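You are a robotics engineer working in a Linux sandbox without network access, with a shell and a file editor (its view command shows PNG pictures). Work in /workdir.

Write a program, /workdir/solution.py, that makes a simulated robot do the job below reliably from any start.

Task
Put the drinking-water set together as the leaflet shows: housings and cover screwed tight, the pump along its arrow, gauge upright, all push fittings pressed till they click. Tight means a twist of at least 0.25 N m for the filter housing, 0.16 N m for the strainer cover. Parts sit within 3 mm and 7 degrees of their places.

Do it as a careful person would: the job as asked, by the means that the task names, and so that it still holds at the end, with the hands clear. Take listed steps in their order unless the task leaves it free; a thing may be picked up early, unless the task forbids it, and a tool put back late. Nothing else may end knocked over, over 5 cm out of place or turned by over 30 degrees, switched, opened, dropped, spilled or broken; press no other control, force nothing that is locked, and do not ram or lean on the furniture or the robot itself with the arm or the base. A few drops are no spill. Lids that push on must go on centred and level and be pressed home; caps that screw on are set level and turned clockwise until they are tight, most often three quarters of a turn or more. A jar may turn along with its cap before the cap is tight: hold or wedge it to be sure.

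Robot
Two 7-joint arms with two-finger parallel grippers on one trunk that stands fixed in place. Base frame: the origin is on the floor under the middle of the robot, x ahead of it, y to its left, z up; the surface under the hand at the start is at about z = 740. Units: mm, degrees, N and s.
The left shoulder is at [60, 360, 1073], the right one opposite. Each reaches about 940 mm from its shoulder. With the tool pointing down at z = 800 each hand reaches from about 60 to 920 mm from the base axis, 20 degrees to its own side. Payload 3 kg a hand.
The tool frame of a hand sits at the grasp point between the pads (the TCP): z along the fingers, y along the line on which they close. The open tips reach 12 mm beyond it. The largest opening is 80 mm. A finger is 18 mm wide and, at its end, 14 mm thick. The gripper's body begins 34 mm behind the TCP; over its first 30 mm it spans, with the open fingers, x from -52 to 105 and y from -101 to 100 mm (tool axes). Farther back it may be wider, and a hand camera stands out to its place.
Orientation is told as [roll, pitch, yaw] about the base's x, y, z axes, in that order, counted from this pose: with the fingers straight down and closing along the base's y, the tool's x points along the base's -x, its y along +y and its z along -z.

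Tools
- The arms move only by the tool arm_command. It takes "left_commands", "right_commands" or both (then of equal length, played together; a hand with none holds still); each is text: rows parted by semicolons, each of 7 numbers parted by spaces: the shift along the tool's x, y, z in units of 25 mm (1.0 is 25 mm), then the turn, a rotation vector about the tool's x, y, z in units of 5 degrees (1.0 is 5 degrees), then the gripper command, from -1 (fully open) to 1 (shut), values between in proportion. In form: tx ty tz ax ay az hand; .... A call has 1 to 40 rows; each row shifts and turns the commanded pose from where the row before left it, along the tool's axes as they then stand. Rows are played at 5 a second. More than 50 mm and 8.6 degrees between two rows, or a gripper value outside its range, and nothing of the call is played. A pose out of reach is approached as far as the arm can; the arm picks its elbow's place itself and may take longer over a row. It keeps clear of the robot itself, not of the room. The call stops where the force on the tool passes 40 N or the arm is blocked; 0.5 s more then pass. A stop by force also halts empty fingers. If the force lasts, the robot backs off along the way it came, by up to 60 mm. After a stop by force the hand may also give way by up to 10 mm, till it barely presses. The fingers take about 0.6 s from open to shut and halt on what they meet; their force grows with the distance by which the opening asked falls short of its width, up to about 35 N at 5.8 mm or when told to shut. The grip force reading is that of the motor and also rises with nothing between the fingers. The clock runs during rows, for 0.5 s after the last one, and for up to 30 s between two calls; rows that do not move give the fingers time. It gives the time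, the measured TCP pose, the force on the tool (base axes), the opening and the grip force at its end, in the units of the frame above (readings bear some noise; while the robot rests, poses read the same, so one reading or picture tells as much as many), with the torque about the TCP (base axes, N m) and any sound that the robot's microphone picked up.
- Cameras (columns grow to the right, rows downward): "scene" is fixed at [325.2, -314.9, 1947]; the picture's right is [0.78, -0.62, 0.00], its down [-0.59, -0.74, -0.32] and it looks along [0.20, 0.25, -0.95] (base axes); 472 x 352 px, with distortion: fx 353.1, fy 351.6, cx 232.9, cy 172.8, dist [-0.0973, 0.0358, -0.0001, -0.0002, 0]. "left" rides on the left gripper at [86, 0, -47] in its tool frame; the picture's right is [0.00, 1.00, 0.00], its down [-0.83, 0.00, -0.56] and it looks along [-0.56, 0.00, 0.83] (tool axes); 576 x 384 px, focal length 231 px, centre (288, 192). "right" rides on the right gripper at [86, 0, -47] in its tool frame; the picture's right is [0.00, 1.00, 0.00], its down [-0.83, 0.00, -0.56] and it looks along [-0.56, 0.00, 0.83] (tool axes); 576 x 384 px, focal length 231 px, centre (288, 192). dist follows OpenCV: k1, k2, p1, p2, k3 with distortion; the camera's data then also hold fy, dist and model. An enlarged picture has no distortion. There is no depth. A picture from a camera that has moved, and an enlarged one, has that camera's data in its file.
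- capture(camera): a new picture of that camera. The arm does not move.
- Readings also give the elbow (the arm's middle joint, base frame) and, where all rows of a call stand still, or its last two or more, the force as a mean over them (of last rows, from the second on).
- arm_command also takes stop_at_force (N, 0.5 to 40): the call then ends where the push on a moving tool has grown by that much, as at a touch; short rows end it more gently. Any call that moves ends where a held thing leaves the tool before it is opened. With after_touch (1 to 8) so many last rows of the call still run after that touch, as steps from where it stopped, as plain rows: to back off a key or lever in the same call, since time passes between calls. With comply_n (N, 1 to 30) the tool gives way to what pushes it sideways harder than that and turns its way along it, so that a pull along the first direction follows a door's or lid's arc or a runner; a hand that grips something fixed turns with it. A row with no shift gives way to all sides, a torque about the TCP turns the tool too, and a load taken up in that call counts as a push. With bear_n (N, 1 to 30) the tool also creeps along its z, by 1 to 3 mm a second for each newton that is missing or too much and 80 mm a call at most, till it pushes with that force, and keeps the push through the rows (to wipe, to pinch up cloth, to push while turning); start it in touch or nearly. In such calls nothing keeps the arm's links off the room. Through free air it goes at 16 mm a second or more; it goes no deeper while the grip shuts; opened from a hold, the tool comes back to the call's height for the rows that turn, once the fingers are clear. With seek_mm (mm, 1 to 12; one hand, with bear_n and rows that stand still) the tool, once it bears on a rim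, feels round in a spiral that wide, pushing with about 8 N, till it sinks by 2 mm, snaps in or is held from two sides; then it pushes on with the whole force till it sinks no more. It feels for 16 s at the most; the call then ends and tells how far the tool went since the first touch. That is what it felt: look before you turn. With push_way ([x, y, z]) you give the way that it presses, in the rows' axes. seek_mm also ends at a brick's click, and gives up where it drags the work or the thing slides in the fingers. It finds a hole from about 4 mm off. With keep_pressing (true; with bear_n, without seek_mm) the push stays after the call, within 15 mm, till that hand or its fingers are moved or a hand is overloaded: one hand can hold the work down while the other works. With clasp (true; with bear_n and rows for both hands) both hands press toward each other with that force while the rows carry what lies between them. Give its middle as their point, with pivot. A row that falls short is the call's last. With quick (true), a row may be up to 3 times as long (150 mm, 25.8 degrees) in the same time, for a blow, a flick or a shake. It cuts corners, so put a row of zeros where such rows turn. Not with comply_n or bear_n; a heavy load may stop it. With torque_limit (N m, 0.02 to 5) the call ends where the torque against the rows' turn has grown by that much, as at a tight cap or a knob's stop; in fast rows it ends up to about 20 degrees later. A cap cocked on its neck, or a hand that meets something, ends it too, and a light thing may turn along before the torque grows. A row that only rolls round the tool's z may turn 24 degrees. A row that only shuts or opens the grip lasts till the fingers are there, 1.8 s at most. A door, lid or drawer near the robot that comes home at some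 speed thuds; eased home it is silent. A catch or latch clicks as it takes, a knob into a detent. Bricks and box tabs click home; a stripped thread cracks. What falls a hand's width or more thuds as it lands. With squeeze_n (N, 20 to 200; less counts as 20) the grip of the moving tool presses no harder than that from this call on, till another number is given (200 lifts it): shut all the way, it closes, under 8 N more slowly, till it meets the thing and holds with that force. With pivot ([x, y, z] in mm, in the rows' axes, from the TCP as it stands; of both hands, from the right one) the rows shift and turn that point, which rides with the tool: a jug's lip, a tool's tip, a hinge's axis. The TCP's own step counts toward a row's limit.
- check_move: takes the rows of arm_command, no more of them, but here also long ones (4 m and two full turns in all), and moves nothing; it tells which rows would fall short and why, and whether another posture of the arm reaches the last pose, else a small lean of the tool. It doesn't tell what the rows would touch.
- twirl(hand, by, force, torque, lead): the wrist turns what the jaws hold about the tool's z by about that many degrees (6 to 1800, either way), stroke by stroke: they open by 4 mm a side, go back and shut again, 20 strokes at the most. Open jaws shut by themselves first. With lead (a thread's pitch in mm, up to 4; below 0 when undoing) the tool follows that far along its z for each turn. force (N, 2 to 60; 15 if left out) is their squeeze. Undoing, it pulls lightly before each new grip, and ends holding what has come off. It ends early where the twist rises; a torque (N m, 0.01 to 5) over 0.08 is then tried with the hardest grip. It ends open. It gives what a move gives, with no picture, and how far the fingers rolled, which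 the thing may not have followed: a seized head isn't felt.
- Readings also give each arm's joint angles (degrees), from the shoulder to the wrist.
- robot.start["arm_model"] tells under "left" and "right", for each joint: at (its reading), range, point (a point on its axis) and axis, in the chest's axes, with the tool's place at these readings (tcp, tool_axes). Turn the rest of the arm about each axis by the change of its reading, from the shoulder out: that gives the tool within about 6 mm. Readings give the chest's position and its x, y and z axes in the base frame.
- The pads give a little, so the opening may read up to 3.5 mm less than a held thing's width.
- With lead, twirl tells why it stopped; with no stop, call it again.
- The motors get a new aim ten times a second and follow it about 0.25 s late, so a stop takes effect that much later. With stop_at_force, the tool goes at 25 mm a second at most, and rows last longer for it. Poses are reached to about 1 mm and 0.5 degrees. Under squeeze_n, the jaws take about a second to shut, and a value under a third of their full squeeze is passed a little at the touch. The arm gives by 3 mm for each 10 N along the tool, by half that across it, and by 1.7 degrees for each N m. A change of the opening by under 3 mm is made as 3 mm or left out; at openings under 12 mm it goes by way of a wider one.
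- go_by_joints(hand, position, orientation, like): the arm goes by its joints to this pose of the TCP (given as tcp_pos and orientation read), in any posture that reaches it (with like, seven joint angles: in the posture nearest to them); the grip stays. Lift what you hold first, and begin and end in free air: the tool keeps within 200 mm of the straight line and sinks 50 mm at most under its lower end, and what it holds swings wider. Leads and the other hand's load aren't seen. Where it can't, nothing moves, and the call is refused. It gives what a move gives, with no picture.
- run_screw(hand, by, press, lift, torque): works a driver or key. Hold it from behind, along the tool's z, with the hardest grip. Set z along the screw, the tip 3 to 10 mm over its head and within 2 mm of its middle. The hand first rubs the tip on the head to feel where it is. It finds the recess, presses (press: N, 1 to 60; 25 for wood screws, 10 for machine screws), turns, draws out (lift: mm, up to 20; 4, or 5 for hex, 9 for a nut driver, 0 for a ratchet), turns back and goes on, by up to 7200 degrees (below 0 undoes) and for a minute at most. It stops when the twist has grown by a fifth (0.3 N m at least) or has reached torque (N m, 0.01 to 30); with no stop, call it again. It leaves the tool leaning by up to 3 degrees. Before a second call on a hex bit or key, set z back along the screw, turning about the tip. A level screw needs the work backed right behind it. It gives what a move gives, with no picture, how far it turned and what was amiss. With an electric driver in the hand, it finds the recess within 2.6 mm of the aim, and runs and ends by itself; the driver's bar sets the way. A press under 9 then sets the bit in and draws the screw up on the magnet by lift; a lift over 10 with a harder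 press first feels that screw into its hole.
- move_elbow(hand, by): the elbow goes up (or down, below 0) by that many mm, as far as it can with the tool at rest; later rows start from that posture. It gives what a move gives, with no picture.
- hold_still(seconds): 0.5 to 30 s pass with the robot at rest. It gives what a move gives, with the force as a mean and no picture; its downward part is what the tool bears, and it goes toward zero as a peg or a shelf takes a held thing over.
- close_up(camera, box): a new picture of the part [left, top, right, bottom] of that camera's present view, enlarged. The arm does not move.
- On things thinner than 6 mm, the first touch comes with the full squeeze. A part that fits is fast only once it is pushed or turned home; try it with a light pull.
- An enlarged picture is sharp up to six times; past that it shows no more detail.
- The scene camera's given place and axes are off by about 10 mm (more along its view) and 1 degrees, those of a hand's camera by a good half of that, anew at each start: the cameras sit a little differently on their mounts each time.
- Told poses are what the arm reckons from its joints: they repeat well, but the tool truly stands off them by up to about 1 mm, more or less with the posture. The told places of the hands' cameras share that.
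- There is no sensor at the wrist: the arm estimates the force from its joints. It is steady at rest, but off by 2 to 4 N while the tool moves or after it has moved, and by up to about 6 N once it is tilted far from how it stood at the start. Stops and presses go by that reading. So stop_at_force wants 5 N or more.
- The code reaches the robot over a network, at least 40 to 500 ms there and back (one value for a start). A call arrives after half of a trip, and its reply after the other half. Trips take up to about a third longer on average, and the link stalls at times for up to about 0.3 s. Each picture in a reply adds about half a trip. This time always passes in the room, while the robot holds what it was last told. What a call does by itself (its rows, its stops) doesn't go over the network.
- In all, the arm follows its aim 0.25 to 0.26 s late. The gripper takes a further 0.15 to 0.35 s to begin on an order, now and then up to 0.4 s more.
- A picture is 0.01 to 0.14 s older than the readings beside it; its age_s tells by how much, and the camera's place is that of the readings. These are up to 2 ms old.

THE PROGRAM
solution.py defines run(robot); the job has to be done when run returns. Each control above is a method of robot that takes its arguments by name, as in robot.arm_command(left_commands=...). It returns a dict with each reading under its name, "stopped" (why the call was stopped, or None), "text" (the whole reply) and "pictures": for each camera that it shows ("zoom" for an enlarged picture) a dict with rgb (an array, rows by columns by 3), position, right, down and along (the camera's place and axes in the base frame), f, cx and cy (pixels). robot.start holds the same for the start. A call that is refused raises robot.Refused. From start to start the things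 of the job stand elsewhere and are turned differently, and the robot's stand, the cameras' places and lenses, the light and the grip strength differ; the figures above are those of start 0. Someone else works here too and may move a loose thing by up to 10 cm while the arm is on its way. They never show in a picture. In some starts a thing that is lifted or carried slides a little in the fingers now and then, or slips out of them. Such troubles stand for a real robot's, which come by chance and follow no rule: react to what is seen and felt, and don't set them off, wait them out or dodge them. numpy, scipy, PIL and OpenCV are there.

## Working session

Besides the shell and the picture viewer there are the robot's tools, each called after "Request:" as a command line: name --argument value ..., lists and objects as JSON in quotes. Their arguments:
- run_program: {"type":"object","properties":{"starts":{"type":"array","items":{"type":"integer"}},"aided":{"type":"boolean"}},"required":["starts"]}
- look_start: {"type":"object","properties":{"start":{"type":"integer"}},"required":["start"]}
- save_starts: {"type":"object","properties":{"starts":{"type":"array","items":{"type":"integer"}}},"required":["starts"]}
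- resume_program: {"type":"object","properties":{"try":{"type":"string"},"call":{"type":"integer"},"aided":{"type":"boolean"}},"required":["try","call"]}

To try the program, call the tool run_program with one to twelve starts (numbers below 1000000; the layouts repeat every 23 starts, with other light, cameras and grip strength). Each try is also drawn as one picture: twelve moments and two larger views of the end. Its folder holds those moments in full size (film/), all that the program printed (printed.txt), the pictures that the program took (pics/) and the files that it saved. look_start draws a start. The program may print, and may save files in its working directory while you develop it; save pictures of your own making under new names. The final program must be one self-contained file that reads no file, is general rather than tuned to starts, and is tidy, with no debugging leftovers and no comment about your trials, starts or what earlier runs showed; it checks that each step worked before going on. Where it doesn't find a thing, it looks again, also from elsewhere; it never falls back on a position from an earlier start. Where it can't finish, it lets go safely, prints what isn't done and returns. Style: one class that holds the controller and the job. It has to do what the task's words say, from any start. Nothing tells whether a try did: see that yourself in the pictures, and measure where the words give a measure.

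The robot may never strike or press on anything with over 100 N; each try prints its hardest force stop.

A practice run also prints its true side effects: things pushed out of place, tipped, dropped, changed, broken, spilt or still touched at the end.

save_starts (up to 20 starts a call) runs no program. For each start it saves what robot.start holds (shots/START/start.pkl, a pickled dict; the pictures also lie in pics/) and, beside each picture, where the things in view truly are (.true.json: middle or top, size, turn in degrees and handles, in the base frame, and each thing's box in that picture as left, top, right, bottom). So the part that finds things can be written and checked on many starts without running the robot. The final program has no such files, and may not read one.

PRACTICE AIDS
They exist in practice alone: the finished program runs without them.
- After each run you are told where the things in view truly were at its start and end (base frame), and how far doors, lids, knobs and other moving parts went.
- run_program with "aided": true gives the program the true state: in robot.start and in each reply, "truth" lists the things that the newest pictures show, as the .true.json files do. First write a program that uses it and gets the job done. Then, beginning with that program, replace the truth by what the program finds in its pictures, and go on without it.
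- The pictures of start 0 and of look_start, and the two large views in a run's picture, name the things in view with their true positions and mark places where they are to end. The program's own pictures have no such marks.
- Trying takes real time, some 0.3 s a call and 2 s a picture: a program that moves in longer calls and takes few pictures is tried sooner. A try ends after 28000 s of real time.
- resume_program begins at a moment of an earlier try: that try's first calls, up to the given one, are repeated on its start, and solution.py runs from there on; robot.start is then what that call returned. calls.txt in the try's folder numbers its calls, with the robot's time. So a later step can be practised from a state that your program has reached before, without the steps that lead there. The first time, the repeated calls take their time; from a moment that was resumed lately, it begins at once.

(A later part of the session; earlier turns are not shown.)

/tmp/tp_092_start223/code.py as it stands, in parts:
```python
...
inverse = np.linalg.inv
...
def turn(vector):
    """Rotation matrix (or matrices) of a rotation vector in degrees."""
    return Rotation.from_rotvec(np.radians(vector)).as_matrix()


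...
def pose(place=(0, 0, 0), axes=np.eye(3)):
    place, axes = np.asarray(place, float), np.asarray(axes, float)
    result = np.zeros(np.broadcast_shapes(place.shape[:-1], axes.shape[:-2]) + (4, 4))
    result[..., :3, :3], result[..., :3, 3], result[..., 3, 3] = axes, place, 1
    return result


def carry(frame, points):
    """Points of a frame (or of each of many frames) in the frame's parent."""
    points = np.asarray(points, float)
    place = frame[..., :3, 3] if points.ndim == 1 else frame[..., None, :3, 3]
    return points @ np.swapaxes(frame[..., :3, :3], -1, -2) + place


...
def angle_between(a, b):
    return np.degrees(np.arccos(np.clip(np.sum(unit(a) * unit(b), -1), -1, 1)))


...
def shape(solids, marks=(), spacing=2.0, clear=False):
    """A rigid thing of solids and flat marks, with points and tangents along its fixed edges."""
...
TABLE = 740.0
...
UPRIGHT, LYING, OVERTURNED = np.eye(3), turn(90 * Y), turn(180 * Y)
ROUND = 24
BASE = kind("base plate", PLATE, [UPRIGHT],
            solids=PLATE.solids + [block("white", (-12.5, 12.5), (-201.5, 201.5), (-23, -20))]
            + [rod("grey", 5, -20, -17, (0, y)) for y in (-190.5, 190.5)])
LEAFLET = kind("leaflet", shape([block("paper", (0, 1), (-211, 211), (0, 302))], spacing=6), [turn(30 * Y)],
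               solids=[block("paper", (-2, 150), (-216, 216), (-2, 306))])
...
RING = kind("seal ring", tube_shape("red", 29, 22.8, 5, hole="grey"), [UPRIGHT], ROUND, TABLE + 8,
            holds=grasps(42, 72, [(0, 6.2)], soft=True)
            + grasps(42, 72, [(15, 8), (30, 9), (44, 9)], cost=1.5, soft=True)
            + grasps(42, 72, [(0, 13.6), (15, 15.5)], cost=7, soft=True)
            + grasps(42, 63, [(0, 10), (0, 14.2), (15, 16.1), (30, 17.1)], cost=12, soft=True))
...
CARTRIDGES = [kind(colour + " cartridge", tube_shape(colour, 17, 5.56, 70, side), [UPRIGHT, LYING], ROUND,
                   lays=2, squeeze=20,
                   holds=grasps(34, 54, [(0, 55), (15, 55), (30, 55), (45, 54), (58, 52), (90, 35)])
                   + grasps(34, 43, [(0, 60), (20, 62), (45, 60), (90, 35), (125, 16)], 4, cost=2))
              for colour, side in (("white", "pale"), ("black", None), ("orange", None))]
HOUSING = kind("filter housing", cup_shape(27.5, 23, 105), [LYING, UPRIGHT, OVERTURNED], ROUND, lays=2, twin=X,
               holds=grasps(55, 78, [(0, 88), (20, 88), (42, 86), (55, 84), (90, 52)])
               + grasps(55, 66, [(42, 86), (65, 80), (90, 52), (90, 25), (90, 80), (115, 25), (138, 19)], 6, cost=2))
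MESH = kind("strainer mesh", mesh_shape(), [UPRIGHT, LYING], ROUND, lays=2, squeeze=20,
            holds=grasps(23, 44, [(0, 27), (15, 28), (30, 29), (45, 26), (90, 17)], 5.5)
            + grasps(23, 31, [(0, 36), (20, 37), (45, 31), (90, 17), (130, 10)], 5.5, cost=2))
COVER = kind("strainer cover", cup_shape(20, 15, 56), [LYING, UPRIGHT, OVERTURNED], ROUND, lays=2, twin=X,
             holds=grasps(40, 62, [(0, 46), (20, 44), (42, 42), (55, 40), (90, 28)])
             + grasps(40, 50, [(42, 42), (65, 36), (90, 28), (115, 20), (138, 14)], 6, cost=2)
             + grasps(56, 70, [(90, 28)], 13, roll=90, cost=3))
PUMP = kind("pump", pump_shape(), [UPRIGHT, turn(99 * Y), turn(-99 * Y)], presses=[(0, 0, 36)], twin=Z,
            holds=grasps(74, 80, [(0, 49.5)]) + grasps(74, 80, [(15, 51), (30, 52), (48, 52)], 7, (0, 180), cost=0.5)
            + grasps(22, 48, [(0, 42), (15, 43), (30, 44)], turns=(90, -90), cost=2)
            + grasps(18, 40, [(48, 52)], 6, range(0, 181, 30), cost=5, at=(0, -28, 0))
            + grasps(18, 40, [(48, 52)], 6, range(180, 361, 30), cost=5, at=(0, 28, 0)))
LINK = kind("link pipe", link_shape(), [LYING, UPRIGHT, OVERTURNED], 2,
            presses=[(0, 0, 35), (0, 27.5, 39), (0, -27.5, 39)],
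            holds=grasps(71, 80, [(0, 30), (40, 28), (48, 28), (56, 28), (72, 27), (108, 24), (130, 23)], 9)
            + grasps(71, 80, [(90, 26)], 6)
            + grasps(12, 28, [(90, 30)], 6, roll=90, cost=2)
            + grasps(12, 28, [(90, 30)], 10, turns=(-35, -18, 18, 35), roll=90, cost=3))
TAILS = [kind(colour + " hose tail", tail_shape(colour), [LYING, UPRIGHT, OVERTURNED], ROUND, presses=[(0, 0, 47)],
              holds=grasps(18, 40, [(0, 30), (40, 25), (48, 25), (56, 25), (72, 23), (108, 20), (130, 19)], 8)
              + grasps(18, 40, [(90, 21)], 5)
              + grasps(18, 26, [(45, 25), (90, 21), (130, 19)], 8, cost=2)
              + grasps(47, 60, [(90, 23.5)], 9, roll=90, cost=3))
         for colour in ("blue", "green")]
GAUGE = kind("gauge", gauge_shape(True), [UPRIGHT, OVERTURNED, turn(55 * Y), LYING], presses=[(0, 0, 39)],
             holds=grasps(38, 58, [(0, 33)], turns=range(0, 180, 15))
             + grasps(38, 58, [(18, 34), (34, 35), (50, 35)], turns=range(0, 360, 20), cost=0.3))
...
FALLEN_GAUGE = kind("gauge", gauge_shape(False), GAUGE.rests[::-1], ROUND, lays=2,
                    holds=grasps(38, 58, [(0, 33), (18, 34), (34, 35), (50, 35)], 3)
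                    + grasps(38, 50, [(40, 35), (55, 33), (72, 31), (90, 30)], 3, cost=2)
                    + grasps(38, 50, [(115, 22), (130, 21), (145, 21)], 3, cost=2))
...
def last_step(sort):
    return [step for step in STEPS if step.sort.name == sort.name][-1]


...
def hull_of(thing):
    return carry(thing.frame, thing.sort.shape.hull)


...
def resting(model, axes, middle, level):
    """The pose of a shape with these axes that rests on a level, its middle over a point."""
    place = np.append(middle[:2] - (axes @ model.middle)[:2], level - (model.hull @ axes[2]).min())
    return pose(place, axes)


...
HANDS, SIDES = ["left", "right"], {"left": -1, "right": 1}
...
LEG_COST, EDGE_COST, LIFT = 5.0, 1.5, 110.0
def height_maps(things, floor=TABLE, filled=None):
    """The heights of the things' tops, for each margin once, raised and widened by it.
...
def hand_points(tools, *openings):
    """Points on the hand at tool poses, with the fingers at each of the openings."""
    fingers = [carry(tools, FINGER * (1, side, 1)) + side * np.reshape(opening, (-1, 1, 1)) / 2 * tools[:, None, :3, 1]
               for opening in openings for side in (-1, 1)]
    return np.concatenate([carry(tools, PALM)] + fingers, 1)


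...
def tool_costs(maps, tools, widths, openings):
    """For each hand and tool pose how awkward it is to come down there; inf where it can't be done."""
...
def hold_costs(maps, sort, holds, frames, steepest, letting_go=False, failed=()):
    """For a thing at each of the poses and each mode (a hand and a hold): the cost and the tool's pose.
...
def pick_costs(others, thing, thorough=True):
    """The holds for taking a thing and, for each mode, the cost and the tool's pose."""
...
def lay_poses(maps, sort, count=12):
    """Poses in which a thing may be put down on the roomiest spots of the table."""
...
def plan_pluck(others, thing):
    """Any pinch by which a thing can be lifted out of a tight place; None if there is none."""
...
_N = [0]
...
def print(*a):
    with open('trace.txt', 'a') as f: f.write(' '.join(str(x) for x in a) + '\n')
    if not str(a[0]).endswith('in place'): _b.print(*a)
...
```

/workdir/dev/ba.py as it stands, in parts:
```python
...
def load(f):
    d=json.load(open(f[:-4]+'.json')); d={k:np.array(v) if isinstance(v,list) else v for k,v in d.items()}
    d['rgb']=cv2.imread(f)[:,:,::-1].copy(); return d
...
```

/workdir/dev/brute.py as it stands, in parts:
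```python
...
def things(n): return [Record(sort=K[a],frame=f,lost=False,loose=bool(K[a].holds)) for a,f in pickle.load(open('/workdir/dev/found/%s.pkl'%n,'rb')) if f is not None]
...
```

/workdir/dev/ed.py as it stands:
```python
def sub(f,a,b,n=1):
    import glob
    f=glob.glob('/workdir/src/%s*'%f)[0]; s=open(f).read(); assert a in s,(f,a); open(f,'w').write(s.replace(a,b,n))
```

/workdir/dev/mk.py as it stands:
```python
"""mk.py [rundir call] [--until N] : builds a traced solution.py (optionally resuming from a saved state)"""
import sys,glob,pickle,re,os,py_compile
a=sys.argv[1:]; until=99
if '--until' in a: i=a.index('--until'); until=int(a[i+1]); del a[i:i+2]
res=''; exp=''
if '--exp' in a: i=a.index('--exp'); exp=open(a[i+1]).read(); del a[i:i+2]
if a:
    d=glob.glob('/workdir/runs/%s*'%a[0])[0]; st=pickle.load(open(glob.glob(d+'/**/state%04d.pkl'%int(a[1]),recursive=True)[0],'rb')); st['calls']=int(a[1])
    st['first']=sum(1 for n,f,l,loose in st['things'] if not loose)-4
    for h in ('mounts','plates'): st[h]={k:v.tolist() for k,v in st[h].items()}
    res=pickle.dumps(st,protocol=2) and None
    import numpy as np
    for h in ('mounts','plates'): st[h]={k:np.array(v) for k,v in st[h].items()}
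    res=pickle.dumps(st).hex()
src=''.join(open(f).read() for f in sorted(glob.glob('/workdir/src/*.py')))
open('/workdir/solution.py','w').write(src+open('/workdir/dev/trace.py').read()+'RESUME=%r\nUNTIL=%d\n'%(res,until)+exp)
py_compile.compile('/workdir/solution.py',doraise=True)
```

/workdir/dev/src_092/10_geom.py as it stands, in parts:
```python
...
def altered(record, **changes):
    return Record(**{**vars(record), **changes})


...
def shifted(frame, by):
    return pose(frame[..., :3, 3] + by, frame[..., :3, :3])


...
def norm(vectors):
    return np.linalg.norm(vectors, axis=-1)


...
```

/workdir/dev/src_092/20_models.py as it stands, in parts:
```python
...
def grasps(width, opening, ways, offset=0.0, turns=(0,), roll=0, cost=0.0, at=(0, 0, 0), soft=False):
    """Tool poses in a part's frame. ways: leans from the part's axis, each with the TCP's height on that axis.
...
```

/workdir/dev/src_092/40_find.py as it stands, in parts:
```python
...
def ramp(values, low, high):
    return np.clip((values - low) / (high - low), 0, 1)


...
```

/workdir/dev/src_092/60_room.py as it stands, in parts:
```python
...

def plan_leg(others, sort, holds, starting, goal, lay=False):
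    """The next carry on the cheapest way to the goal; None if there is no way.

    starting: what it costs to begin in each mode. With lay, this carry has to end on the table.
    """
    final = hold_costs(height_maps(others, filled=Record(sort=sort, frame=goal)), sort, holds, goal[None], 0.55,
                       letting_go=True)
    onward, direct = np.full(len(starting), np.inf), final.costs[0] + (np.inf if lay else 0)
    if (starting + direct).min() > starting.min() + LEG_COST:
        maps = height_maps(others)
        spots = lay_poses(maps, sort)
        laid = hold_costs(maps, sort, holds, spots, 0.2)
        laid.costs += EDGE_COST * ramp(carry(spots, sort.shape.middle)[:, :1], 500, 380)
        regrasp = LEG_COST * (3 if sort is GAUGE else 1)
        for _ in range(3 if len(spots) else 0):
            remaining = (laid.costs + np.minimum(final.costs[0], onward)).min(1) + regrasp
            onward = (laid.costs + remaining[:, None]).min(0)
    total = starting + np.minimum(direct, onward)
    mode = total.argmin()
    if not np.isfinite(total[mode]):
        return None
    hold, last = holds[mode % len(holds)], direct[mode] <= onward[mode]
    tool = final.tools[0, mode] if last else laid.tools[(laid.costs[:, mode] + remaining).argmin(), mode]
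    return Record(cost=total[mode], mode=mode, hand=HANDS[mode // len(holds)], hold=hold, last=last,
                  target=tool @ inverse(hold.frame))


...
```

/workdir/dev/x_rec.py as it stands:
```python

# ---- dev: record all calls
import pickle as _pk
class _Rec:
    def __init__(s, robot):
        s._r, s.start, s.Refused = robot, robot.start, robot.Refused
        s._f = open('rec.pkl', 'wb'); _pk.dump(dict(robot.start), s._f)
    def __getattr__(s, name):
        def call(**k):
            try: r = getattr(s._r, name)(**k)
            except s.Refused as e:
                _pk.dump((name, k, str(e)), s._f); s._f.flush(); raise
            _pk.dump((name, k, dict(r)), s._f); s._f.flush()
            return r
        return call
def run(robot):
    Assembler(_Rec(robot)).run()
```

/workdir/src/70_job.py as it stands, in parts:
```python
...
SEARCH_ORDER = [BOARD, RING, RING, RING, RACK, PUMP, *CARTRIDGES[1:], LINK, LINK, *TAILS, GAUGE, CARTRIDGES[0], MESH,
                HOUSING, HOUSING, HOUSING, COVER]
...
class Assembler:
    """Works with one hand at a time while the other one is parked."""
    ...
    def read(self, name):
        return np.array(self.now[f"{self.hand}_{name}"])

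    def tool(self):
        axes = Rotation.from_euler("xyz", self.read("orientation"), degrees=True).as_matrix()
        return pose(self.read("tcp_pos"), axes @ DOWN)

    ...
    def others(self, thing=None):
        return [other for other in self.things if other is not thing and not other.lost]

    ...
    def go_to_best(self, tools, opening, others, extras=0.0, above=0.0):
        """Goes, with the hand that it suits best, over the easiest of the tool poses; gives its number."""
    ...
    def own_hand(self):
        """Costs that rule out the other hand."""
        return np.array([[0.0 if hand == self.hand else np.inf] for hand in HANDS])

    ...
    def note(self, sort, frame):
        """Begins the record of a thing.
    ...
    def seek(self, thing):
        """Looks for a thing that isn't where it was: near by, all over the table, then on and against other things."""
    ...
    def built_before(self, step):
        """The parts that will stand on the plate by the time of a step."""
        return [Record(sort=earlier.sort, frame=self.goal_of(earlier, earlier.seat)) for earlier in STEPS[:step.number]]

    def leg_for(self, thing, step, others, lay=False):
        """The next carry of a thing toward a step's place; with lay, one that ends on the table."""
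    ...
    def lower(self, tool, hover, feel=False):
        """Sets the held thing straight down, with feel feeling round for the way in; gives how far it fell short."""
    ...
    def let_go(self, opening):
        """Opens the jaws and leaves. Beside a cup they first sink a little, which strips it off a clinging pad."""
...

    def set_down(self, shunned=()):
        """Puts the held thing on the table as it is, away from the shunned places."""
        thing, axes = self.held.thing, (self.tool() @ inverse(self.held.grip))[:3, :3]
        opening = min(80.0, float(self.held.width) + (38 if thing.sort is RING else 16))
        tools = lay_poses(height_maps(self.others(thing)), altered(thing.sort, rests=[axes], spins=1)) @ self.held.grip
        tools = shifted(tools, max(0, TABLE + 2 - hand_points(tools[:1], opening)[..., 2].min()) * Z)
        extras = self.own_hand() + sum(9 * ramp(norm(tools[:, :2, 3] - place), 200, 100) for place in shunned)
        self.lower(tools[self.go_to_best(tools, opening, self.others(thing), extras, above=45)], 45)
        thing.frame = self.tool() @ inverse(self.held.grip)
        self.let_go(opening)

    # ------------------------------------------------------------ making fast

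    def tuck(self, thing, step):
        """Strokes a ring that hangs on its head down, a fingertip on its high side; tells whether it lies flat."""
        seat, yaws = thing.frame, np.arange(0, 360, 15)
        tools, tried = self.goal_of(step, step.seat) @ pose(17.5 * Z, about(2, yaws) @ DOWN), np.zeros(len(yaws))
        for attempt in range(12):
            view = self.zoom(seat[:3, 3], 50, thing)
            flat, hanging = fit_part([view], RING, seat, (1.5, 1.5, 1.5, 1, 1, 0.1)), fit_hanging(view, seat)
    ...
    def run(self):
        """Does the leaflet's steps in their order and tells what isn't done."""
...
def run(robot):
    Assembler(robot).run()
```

```bash
cd /workdir; cat > dev/rests.py <<'E'
"""rests.py [names] : can each sort be brought from each of its rests?"""
import sys,glob,pickle,time
import numpy as np
src=''.join(open(f).read() for f in sorted(glob.glob('/workdir/src/*.py')))
exec(src)
st=pickle.load(open('/workdir/runs/092_start222/state0657.pkl','rb'))
K={k.name:k for k in [BASE,LEAFLET]+SEARCH_ORDER}
s=Assembler(Record(start=None)); s.plates=st['plates']; s.hand='right'
for n,f,l,lo in st['things']:
    if n in ('base plate','leaflet','board','rack'): s.note(K[n],f)
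fixed=list(s.things)
for sort in [CARTRIDGES[2],HOUSING,MESH,COVER,PUMP,LINK,TAILS[1],FALLEN_GAUGE]:
    if sys.argv[1:] and not any(a in sort.name for a in sys.argv[1:]): continue
    step=last_step(sort); others=fixed+s.built_before(step)
    for rest in sort.rests+([OVERTURNED] if sort is PUMP else []):
        out=[]
        for at in ((540,100),(480,-250),(850,-330)):
            for yaw in ((0,) if abs(rest[2,2])>0.99 and sort.spins==ROUND else (10,70,130,220)):
                s.things=[]; s.note(sort,resting(sort.shape,turn(yaw*Z)@rest,np.array(at,float),TABLE)); t=s.things[0]
                leg=s.leg_for(t,step,others)
                out.append('  - ' if leg is None else '%4.1f'%leg.cost)
            out.append('|')
        print('%-16s zz %5.2f zx %5.2f'%(sort.name,rest[2,2],rest[2,0]),' '.join(out),flush=True)
E
time python3 dev/rests.py
```

```text
orange cartridge zz  1.00 zx  0.00  0.5 |  0.5 |  0.7 |
orange cartridge zz  0.00 zx -1.00  4.8  5.3  2.1  3.2 |  2.8  1.9  2.6  3.2 |  8.3  8.3  2.1  2.4 |
filter housing   zz  0.00 zx -1.00  5.8  4.4  2.0  3.4 |  3.0  1.8  2.7  3.0 |  8.0  8.1  2.1  2.4 |
filter housing   zz  1.00 zx  0.00  0.5 |  0.5 |  0.7 |
filter housing   zz -1.00 zx -0.00 10.9 | 10.8 | 10.9 |
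strainer mesh    zz  1.00 zx  0.00  1.0 |  1.2 |  1.4 |
strainer mesh    zz  0.00 zx -1.00  3.7  4.9  2.8  3.0 |  2.9  2.6  3.3  3.8 |  8.3  8.3  2.9  3.2 |
strainer cover   zz  0.00 zx -1.00  4.2  3.8  3.2  2.9 |  3.2  3.0  4.0  4.3 |  8.5  8.5  3.3  3.6 |
strainer cover   zz  1.00 zx  0.00  1.0 |  1.1 |  1.3 |
strainer cover   zz -1.00 zx -0.00 11.2 | 11.1 | 11.1 |
pump             zz  1.00 zx  0.00  0.8  0.7  0.7  0.9 |  0.8  0.8  0.9  1.3 |  1.5  1.5  1.6  4.4 |
pump             zz -0.16 zx -0.99   -  11.5  3.8  4.8 | 10.3  3.5  4.0  5.2 |   -    -   3.9  4.2 |
pump             zz -0.16 zx  0.99  9.1  9.3 10.6   -  | 11.0  9.5  8.4  9.4 |  9.6  8.9   -    -  |
pump             zz -1.00 zx -0.00   -    -    -    -  |   -    -    -    -  |   -    -    -    -  |
link pipe        zz  0.00 zx -1.00  5.3  5.0  2.8  3.7 |  2.8  2.9  3.0  3.8 |  8.5  8.7  2.9  3.2 |
link pipe        zz  1.00 zx  0.00  0.7  0.6  0.7  0.7 |  0.8  0.8  0.8  0.8 |  1.5  1.5  1.6  1.5 |
link pipe        zz -1.00 zx -0.00   -    -    -    -  |   -    -    -    -  |   -    -    -    -  |
green hose tail  zz  0.00 zx -1.00  3.8  5.0  2.0  3.0 |  1.9  1.9  2.3  3.0 |  7.9  8.1  2.1  2.4 |
green hose tail  zz  1.00 zx  0.00  1.3 |  1.1 |  1.4 |
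green hose tail  zz -1.00 zx -0.00   -  |   -  |   -  |
gauge            zz  0.00 zx -1.00  8.1  5.0  2.5  3.3 |  2.2  2.3  2.9  3.5 | 10.4 10.5  2.5  2.8 |
gauge            zz  0.57 zx -0.82  1.4  1.7  1.0  1.2 |  0.8  0.9  1.6  1.5 |  8.6  3.5  1.1  1.3 |
gauge            zz -1.00 zx -0.00 12.6 | 12.4 | 12.4 |
gauge            zz  1.00 zx  0.00  0.2 |  0.4 |  0.8 |
real	2m10.285s
user	2m4.521s
sys	0m4.100s
```

```bash
cd /workdir; cp src/20_models.py /tmp/20.bak
for h in "(134, 22)" "(138, 22)" "(138, 20)" "(140, 19)" "(135, 19)"; do cp /tmp/20.bak src/20_models.py; python3 - "$h" <<'E'
import sys; sys.path.insert(0,'dev')
from ed import sub
sub('20', "            + grasps(71, 80, [(90, 26)], 6)\n", "            + grasps(71, 80, [(90, 26)], 6) + grasps(71, 80, [%s], 9, cost=4)\n"%sys.argv[1])
E
echo $h; python3 dev/rests.py link | tail -1; done; cp /tmp/20.bak src/20_models.py
```

```text
(134, 22)
link pipe        zz -1.00 zx -0.00   -    -    -    -  |   -    -    -    -  |   -    -    -    -  |
(138, 22)
link pipe        zz -1.00 zx -0.00   -    -    -    -  |   -    -    -    -  |   -    -    -    -  |
(138, 20)
link pipe        zz -1.00 zx -0.00   -    -    -    -  |   -    -    -    -  |   -    -    -    -  |
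(140, 19)
link pipe        zz -1.00 zx -0.00   -    -    -    -  |   -    -    -    -  |   -    -    -    -  |
(135, 19)
link pipe        zz -1.00 zx -0.00   -    -    -    -  |   -    -    -    -  |   -    -    -    -  |
```

```bash
cd /workdir; sed '/^for sort in/,$d' dev/rests.py > /tmp/r0.py; cat /tmp/r0.py - > /tmp/r1.py <<'E'
np.set_printoptions(precision=1,suppress=True,linewidth=200)
sort=LINK; step=last_step(sort); others=fixed+s.built_before(step)
for rest in (OVERTURNED,LYING):
  for yaw in (10,100):
    s.things=[]; s.note(sort,resting(sort.shape,turn(yaw*Z)@rest,np.array((520.,100)),TABLE)); t=s.things[0]
    print(t.frame[:3,3], hull_of(t)[:,2].min())
    p=pick_costs(others,t); print(p.costs.reshape(2,-1))
E
python3 /tmp/r1.py
```

```text
[520. 100. 779.] 740.0
[[inf inf inf inf inf inf inf inf inf inf inf inf 1.3 inf inf inf inf inf inf inf inf inf inf inf inf inf inf]
 [inf inf inf inf inf inf inf inf inf inf inf inf 1.3 inf inf inf inf inf inf inf inf inf inf inf inf inf inf]]
[520. 100. 779.] 740.0
[[inf inf inf inf inf inf inf inf inf inf inf inf 1.4 inf inf inf inf inf inf inf inf inf inf inf inf inf inf]
 [inf inf inf inf inf inf inf inf inf inf inf inf 1.3 inf inf inf inf inf inf inf inf inf inf inf inf inf inf]]
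[500.8  96.6 748. ] 740.0
[[inf inf inf inf 0.8 inf 0.3 inf 0.2 0.9 1.  0.5 inf 1.1 0.3 0.3 1.2 2.1 2.9 2.4 2.2 2.1 1.7 2.9 2.1 3.5 inf]
 [inf inf inf inf 2.2 inf 0.7 inf 0.3 1.  0.8 0.4 inf 1.1 0.3 0.3 2.1 1.2 5.1 2.  3.7 1.7 2.1 2.1 2.5 3.  inf]]
[523.4  80.8 748. ] 740.0
[[inf inf 1.4 inf 1.1 inf 0.9 1.4 0.6 0.7 1.4 0.2 inf 0.7 1.1 0.2 1.3 1.3 3.7 2.8 2.5 2.  1.7 2.1 1.8 inf inf]
 [inf inf 1.3 inf 0.8 inf 0.5 3.  0.2 2.2 0.6 0.6 inf 1.1 0.2 1.1 1.3 1.3 3.2 2.3 2.3 1.9 1.8 2.2 2.3 inf inf]]
```

```bash
cd /workdir; python3 - <<'E'
import sys; sys.path.insert(0,'dev')
from ed import sub
sub('70', '''        """Puts the held thing on the table as it is, away from the shunned places."""
''', '''        """Puts the held thing on the table as it is, away from the shunned places.

        A fitting that is upside down is tipped, so that it settles on its side.
        """
''')
sub('70', '''        tools = lay_poses(height_maps(self.others(thing)), altered(thing.sort, rests=[axes], spins=1)) @ self.held.grip
        tools = shifted(tools, max(0, TABLE + 2 - hand_points(tools[:1], opening)[..., 2].min()) * Z)
        extras = self.own_hand() + sum(9 * ramp(norm(tools[:, :2, 3] - place), 200, 100) for place in shunned)
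''', '''        tips = (-50, 50) if thing.sort.presses and axes[2, 2] < -0.8 else (0,)
        sort = altered(thing.sort, rests=[axes @ turn(tip * Y) for tip in tips], lays=len(tips), spins=1)
        tools = lay_poses(height_maps(self.others(thing)), sort) @ self.held.grip
        lifts = np.maximum(TABLE + 2 - hand_points(tools, opening)[..., 2].min(1), 0)
        tools = shifted(tools, lifts[:, None] * Z)
        extras = self.own_hand() + lifts + sum(9 * ramp(norm(tools[:, :2, 3] - place), 200, 100) for place in shunned)
''')
sub('20', "presses=[(0, 0, 36)], twin=Z,", "lays=3, presses=[(0, 0, 36)], twin=Z,")
E
time python3 dev/rests.py pump; grep -n "def shifted" -A8 src/10_geom.py; grep -n "def resting" -A5 src/40_find.py;  sed -n '790,795p' runs/093_start222/calls.txt | cut -c1-200; find runs/093_start222 -name "state*"
```

```text
pump             zz  1.00 zx  0.00  0.8  0.7  0.7  0.9 |  0.8  0.8  0.9  1.3 |  1.5  1.5  1.6  4.4 |
pump             zz -0.16 zx -0.99   -  11.5  3.8  4.8 | 10.3  3.5  4.0  5.2 |   -    -   3.9  4.2 |
pump             zz -0.16 zx  0.99  9.1  9.3 10.6   -  | 11.0  9.5  8.4  9.4 |  9.6  8.9   -    -  |
pump             zz -1.00 zx -0.00   -    -    -    -  |   -    -    -    -  |   -    -    -    -  |
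35:def shifted(frame, by):
36-    return pose(frame[..., :3, 3] + by, frame[..., :3, :3])
37-
38-
39-def nudge(step):
40-    """The small motion [shift, turn]."""
41-    return pose(step[:3], turn(step[3:6]))
42-
43-
83:def resting(model, axes, middle, level):
84-    """The pose of a shape with these axes that rests on a level, its middle over a point."""
85-    place = np.append(middle[:2] - (axes @ model.middle)[:2], level - (model.hull @ axes[2]).min())
86-    return pose(place, axes)
87-
88-
790 1583.6 s go_by_joints
791 1583.8 s capture
792 1587.2 s go_by_joints
793 1587.4 s capture
794 1611.6 s go_by_joints
795 1611.8 s close_up
runs/093_start222/state0766.pkl
real	0m37.355s
user	0m35.485s
sys	0m1.190s
```

```bash
cd /workdir; python3 - <<'E'
import sys; sys.path.insert(0,'dev')
from ed import sub
sub('20', "lays=3, presses=[(0, 0, 36)], twin=Z,", "presses=[(0, 0, 36)], twin=Z,")
s=open('src/70_job.py').read()
a=s.index('    def set_down('); b=s.index('    # ------------------------------------------------------------ making fast')
s=s[:a]+'''    def set_down(self, shunned=()):
        """Puts the held thing on the table where it is easily taken again, away from the shunned places."""
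        thing, grip = self.held.thing, self.held.grip
        opening = min(80.0, float(self.held.width) + (38 if thing.sort is RING else 16))
        tools, extras = drop_offs(self.others(thing), thing.sort, (self.tool() @ inverse(grip))[:3, :3], grip, opening)
        extras = extras + self.own_hand() + sum(9 * ramp(norm(tools[:, :2, 3] - place), 200, 100) for place in shunned)
        self.lower(tools[self.go_to_best(tools, opening, self.others(thing), extras, above=45)], 45)
        thing.frame = self.tool() @ inverse(grip)
        self.let_go(opening)

'''+s[b:]
open('src/70_job.py','w').write(s)
sub('60', '''def plan_leg(others,''', '''def drop_offs(others, sort, axes, grip, opening):
    """Tool poses for putting a held thing on the table with the lean that it has, and what speaks against each.

    A fitting that is upside down is tipped, so that it settles on its side.
    """
    maps, tips = height_maps(others), (-50, 50) if sort.presses and axes[2, 2] < -0.8 else (0,)
    frames = lay_poses(maps, altered(sort, rests=[axes @ turn(tip * Y) for tip in tips], lays=len(tips), spins=1))
    lifts = np.maximum(TABLE + 2 - hand_points(frames @ grip, opening)[..., 2].min(1), 0)
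    retaking = hold_costs(maps, sort, sort.holds, frames, 0.55).costs.min(1, initial=4)
    return shifted(frames @ grip, lifts[:, None] * Z), lifts + retaking


def plan_leg(others,''')
E
cat /tmp/r0.py - > /tmp/r1.py <<'E'
np.set_printoptions(precision=1,suppress=True,linewidth=200)
for sort,rest,at,yaw in [(PUMP,PUMP.rests[1],(540,100),10),(PUMP,PUMP.rests[1],(850,-330),10),(PUMP,PUMP.rests[2],(540,100),220),(PUMP,PUMP.rests[2],(850,-330),130),(PUMP,OVERTURNED,(540,100),10),(LINK,OVERTURNED,(540,100),10),(LINK,OVERTURNED,(850,-330),80),(TAILS[1],OVERTURNED,(540,100),10),(HOUSING,LYING,(540,100),10),(RING,UPRIGHT,(540,100),10),(GAUGE,UPRIGHT,(540,100),10)]:
    step=last_step(sort); others=fixed+s.built_before(step)
    s.things=[]; s.note(sort,resting(sort.shape,turn(yaw*Z)@rest,np.array(at,float),TABLE)); t=s.things[0]
    p=plan_pluck(others,t)
    if p is None: print(sort.name,'no pluck'); continue
    opening=min(80,p.hold.width+16); t0=time.time()
    tools,ex=drop_offs(others,sort,t.frame[:3,:3],p.hold.frame,opening); t1=time.time()-t0
    c=tool_costs(height_maps(others),tools,opening,opening)[HANDS.index(p.hand)]+ex; i=c.argmin()
    t.frame=tools[i]@inverse(p.hold.frame); leg=s.leg_for(t,step,others)
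    print(sort.name,p.hand,'w %.0f tilt %.0f'%(p.hold.width,angle_between(p.tool[:3,2],-Z)),'cost %.1f extra %.1f'%(c[i],ex[i]),'tilt %.0f'%angle_between(tools[i][:3,2],-Z),t.frame[:3,3],t.frame[:3,2],'low %.1f'%hull_of(t)[:,2].min(),leg and leg.cost,'%.1fs'%t1,flush=True)
E
time python3 /tmp/r1.py; awk 'length>120' src/*.py
```

```text
pump left w 37 tilt 1 cost 1.2 extra 1.0 tilt 1 [ 375.7 -154.3  762.4] [ 1.   0.2 -0.2] low 740.0 3.5353154579220294 0.3s
pump right w 37 tilt 2 cost 1.2 extra 1.0 tilt 2 [375.7 145.7 762.4] [ 1.   0.2 -0.2] low 740.0 4.252449467940353 0.3s
pump left w 51 tilt 11 cost 1.2 extra 1.0 tilt 11 [ 375.7 -154.3  762.4] [ 1.   0.2 -0.2] low 740.0 8.369901050372366 0.2s
pump right w 37 tilt 5 cost 1.3 extra 1.0 tilt 5 [375.7 145.7 762.4] [ 1.   0.2 -0.2] low 740.0 9.08703506039069 0.2s
pump right w 35 tilt 9 cost 41.7 extra 40.9 tilt 50 [ 486.6 -212.   815.9] [-0.3 -0.7 -0.6] low 776.9 None 0.0s
link pipe left w 71 tilt 11 cost 8.9 extra 7.8 tilt 39 [491.4 159.6 777.3] [-0.6 -0.5 -0.6] low 747.6 8.509207316869244 0.7s
link pipe right w 71 tilt 7 cost 1.1 extra 0.7 tilt 43 [ 489.6 -138.6  770.2] [-0.5 -0.6 -0.6] low 740.5 8.539663643777315 0.7s
green hose tail left w 18 tilt 8 cost 38.5 extra 37.6 tilt 48 [483.1 132.3 811. ] [-0.1  0.8 -0.6] low 777.4 7.839285893616548 4.6s
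filter housing left w 55 tilt 16 cost 0.3 extra 0.1 tilt 16 [510.9 131.7 767.5] [ 0.2 -1.   0. ] low 740.0 2.2213183009232136 2.8s
seal ring right w 58 tilt 1 cost 3.8 extra 3.6 tilt 1 [520.  80. 740.] [0. 0. 1.] low 740.0 8.062763381015921 13.8s
gauge left w 38 tilt 8 cost 0.3 extra 0.1 tilt 8 [520.  -0. 740.] [-0.  0.  1.] low 740.0 0.22599831822558225 6.4s
real	3m20.464s
user	3m4.013s
sys	0m14.020s
```

```bash
cd /workdir; python3 - <<'E'
import sys; sys.path.insert(0,'dev')
from ed import sub
sub('60', "lifts[:, None] * Z), lifts + retaking\n", "lifts[:, None] * Z), lifts + retaking + edge_costs(sort, frames)\n")
sub('60', "laid.costs += EDGE_COST * ramp(carry(spots, sort.shape.middle)[:, :1], 500, 380)", "laid.costs += edge_costs(sort, spots)[:, None]")
sub('60', '''def drop_offs(''', '''def edge_costs(sort, frames):
    return EDGE_COST * ramp(carry(frames, sort.shape.middle)[:, 0], 500, 380)


def drop_offs(''')
E
cat > /tmp/x222.py <<'E'

def experiment(s):
    link = [t for t in s.things if t.sort is LINK and t.loose][0]
    link.frame = pose((520.9,221.6,780.6))
    s.hand = 'left'; s.openings['left'] = 80.0; s.openings['right'] = 80.0; _N[0] = 793
    s.seek(link)
    s.survey = lambda: None
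    s.run()
E
python3 dev/mk.py 093_start222 766 --exp /tmp/x222.py
```

```text
(no output)
```

Request:
resume_program --try "093_start222" --call 793

```text
start 222: the program ran to its end; ended at 1954 s after 214 calls; force stops 0; side effects: none; picture: runs/094_start222/film.png
truly, at the start (base frame, mm): seal ring middle [597.0, 455.0, 750.0], turned -77.0 degrees; white cartridge middle [846.0, 254.0, 775.0], turned 23.0 degrees; seal ring middle [685.0, 475.0, 750.0], turned -77.0 degrees; black cartridge middle [473.0, 546.0, 775.0], turned -147.0 degrees; seal ring middle [773.0, 495.0, 750.0], turned -77.0 degrees; orange cartridge middle [639.0, 369.0, 775.0], turned -151.0 degrees; strainer mesh middle [848.0, 435.0, 757.0], turned -8.0 degrees; filter housing middle [517.0, -71.0, 768.0], turned -156.0 degrees; filter housing middle [837.0, -5.0, 768.0], turned -95.0 degrees; filter housing middle [881.0, 363.0, 768.0], turned -135.0 degrees; strainer cover middle [714.0, 314.0, 760.0], turned -26.0 degrees; water pump middle [665.0, -455.0, 765.0], turned -130.0 degrees; link pipe middle [814.0, -380.0, 748.0], turned -107.0 degrees; blue hose tail middle [819.0, -119.0, 749.0], turned -25.0 degrees; link pipe middle [729.0, -166.0, 749.0], turned 170.0 degrees; green hose tail middle [424.0, -111.0, 749.0], turned 74.0 degrees
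truly, at the end (base frame, mm): seal ring middle [761.0, 50.0, 766.0], turned -152.0 degrees; white cartridge middle [762.0, 139.0, 819.0], turned 56.0 degrees; seal ring middle [763.0, -38.0, 766.0], turned 61.0 degrees; black cartridge middle [763.0, 50.0, 819.0], turned 59.0 degrees; seal ring middle [761.0, 138.0, 766.0], turned -152.0 degrees; orange cartridge middle [762.0, -38.0, 819.0], turned 73.0 degrees; strainer mesh middle [674.0, 187.0, 795.0], turned 67.0 degrees; filter housing middle [762.0, 50.0, 821.0], turned -137.0 degrees; filter housing middle [762.0, 138.0, 821.0], turned -171.0 degrees; filter housing middle [762.0, -38.0, 821.0], turned -86.0 degrees; strainer cover middle [675.0, 187.0, 792.0], turned 91.0 degrees; water pump middle [675.0, 50.0, 789.0], turned -90.0 degrees; link pipe middle [675.0, 105.0, 820.0], turned 90.0 degrees; link pipe middle [675.0, -6.0, 820.0], turned 90.0 degrees; green hose tail middle [762.0, -102.0, 794.0], turned -162.0 degrees; pressure gauge middle [675.0, -90.0, 790.0], turned -89.0 degrees
looking for the link pipe
looking for the link pipe
the set is together
cpu 36 calls 1007
```

```bash
cd /workdir; f=$(find runs/094_start222 -name trace.txt); grep -v "fit pic" $f | grep -v "in place" | cut -c1-190 | head -24; cp -r src dev/src_095; cat src/*.py dev/x_rec.py > solution.py; python3 -m py_compile solution.py
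```

```text
> seek t=1587 c=793 link pipe
looking for the link pipe
  > look_round t=1587 c=793 [520.9 221.6 740. ]
  match link pipe 0.34 0.54 True [519.8 221.4 780.5] ax[   0.   -0. -100.] yaw-123
< seek False [519.8 221.4 780.5] ax[   0.   -0. -100.] yaw-123
> mount t=1594 c=797 13 link pipe
  > pluck t=1594 c=797 link pipe right 1 w 71 open 80 at [-0.7  0.1 20.1] y [0. 1. 0.]
      . arm_command {'squeeze_n': 200} c=808 t=1633.1 tcp [519.5 221.2 759.6] F [0.7 0.1 0.9] w 70.4 heard None rolled None STOP None
    < take True [519.1 220.5 779.5] ax[   0.    0. -100.] yaw-123 w 70.4
    > set_down t=1635 c=809 
      < lower True off [-0.1  0.2 -1.5] F [-2.2  0.2  3.3]
    > seek t=1651 c=819 link pipe
looking for the link pipe
      > look_round t=1651 c=819 [513.1  13.4 740. ]
      match link pipe 0.63 0.61 True [507.3  25.4 748. ] ax[ 45. -89.  -0.] yaw76
    < seek False [507.3  25.4 748. ] ax[ 45. -89.  -0.] yaw76
  < pluck [507.3  25.4 748. ] ax[ 45. -89.  -0.] yaw76
  > bring t=1657 c=824 link pipe right 42h>48l mode 31 cost 3.6 last True from [507.3  25.4 748. ] ax[ 45. -89.  -0.] yaw76 to [674.5  -5.4 804. ] ax[  0.   0. 100.] yaw-0
      . arm_command {'squeeze_n': 200} c=833 t=1669.3 tcp [520.5   0.8 757.1] F [-1.5 -1.6 -0.3] w 69.4 heard None rolled None STOP None
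    < take True [508.   25.5 748.1] ax[ 45. -89.  -0.] yaw109 w 69.4
      . arm_command {'stop_at_force': 7} c=843 t=1685.8 tcp [665.6  -5.3 839.6] F [ 1.  -0.8  2.9] w 69.4 heard None rolled None STOP the force on the tool changed by as much as was 
      . arm_command {'stop_at_force': 7} c=844 t=1687.3 tcp [665.7  -5.2 839.7] F [ 2.4 -0.7  1.8] w 69.4 heard None rolled None STOP the force on the tool changed by as much as was 
    < lower False off [0.3 0.4 7.3] F [ 2.4 -0.7  1.8]
      . arm_command {'stop_at_force': 7} c=853 t=1697.6 tcp [665.8  -5.2 839.2] F [ 2.3 -0.8  1.8] w 69.4 heard None rolled None STOP the force on the tool changed by as much as was 
```

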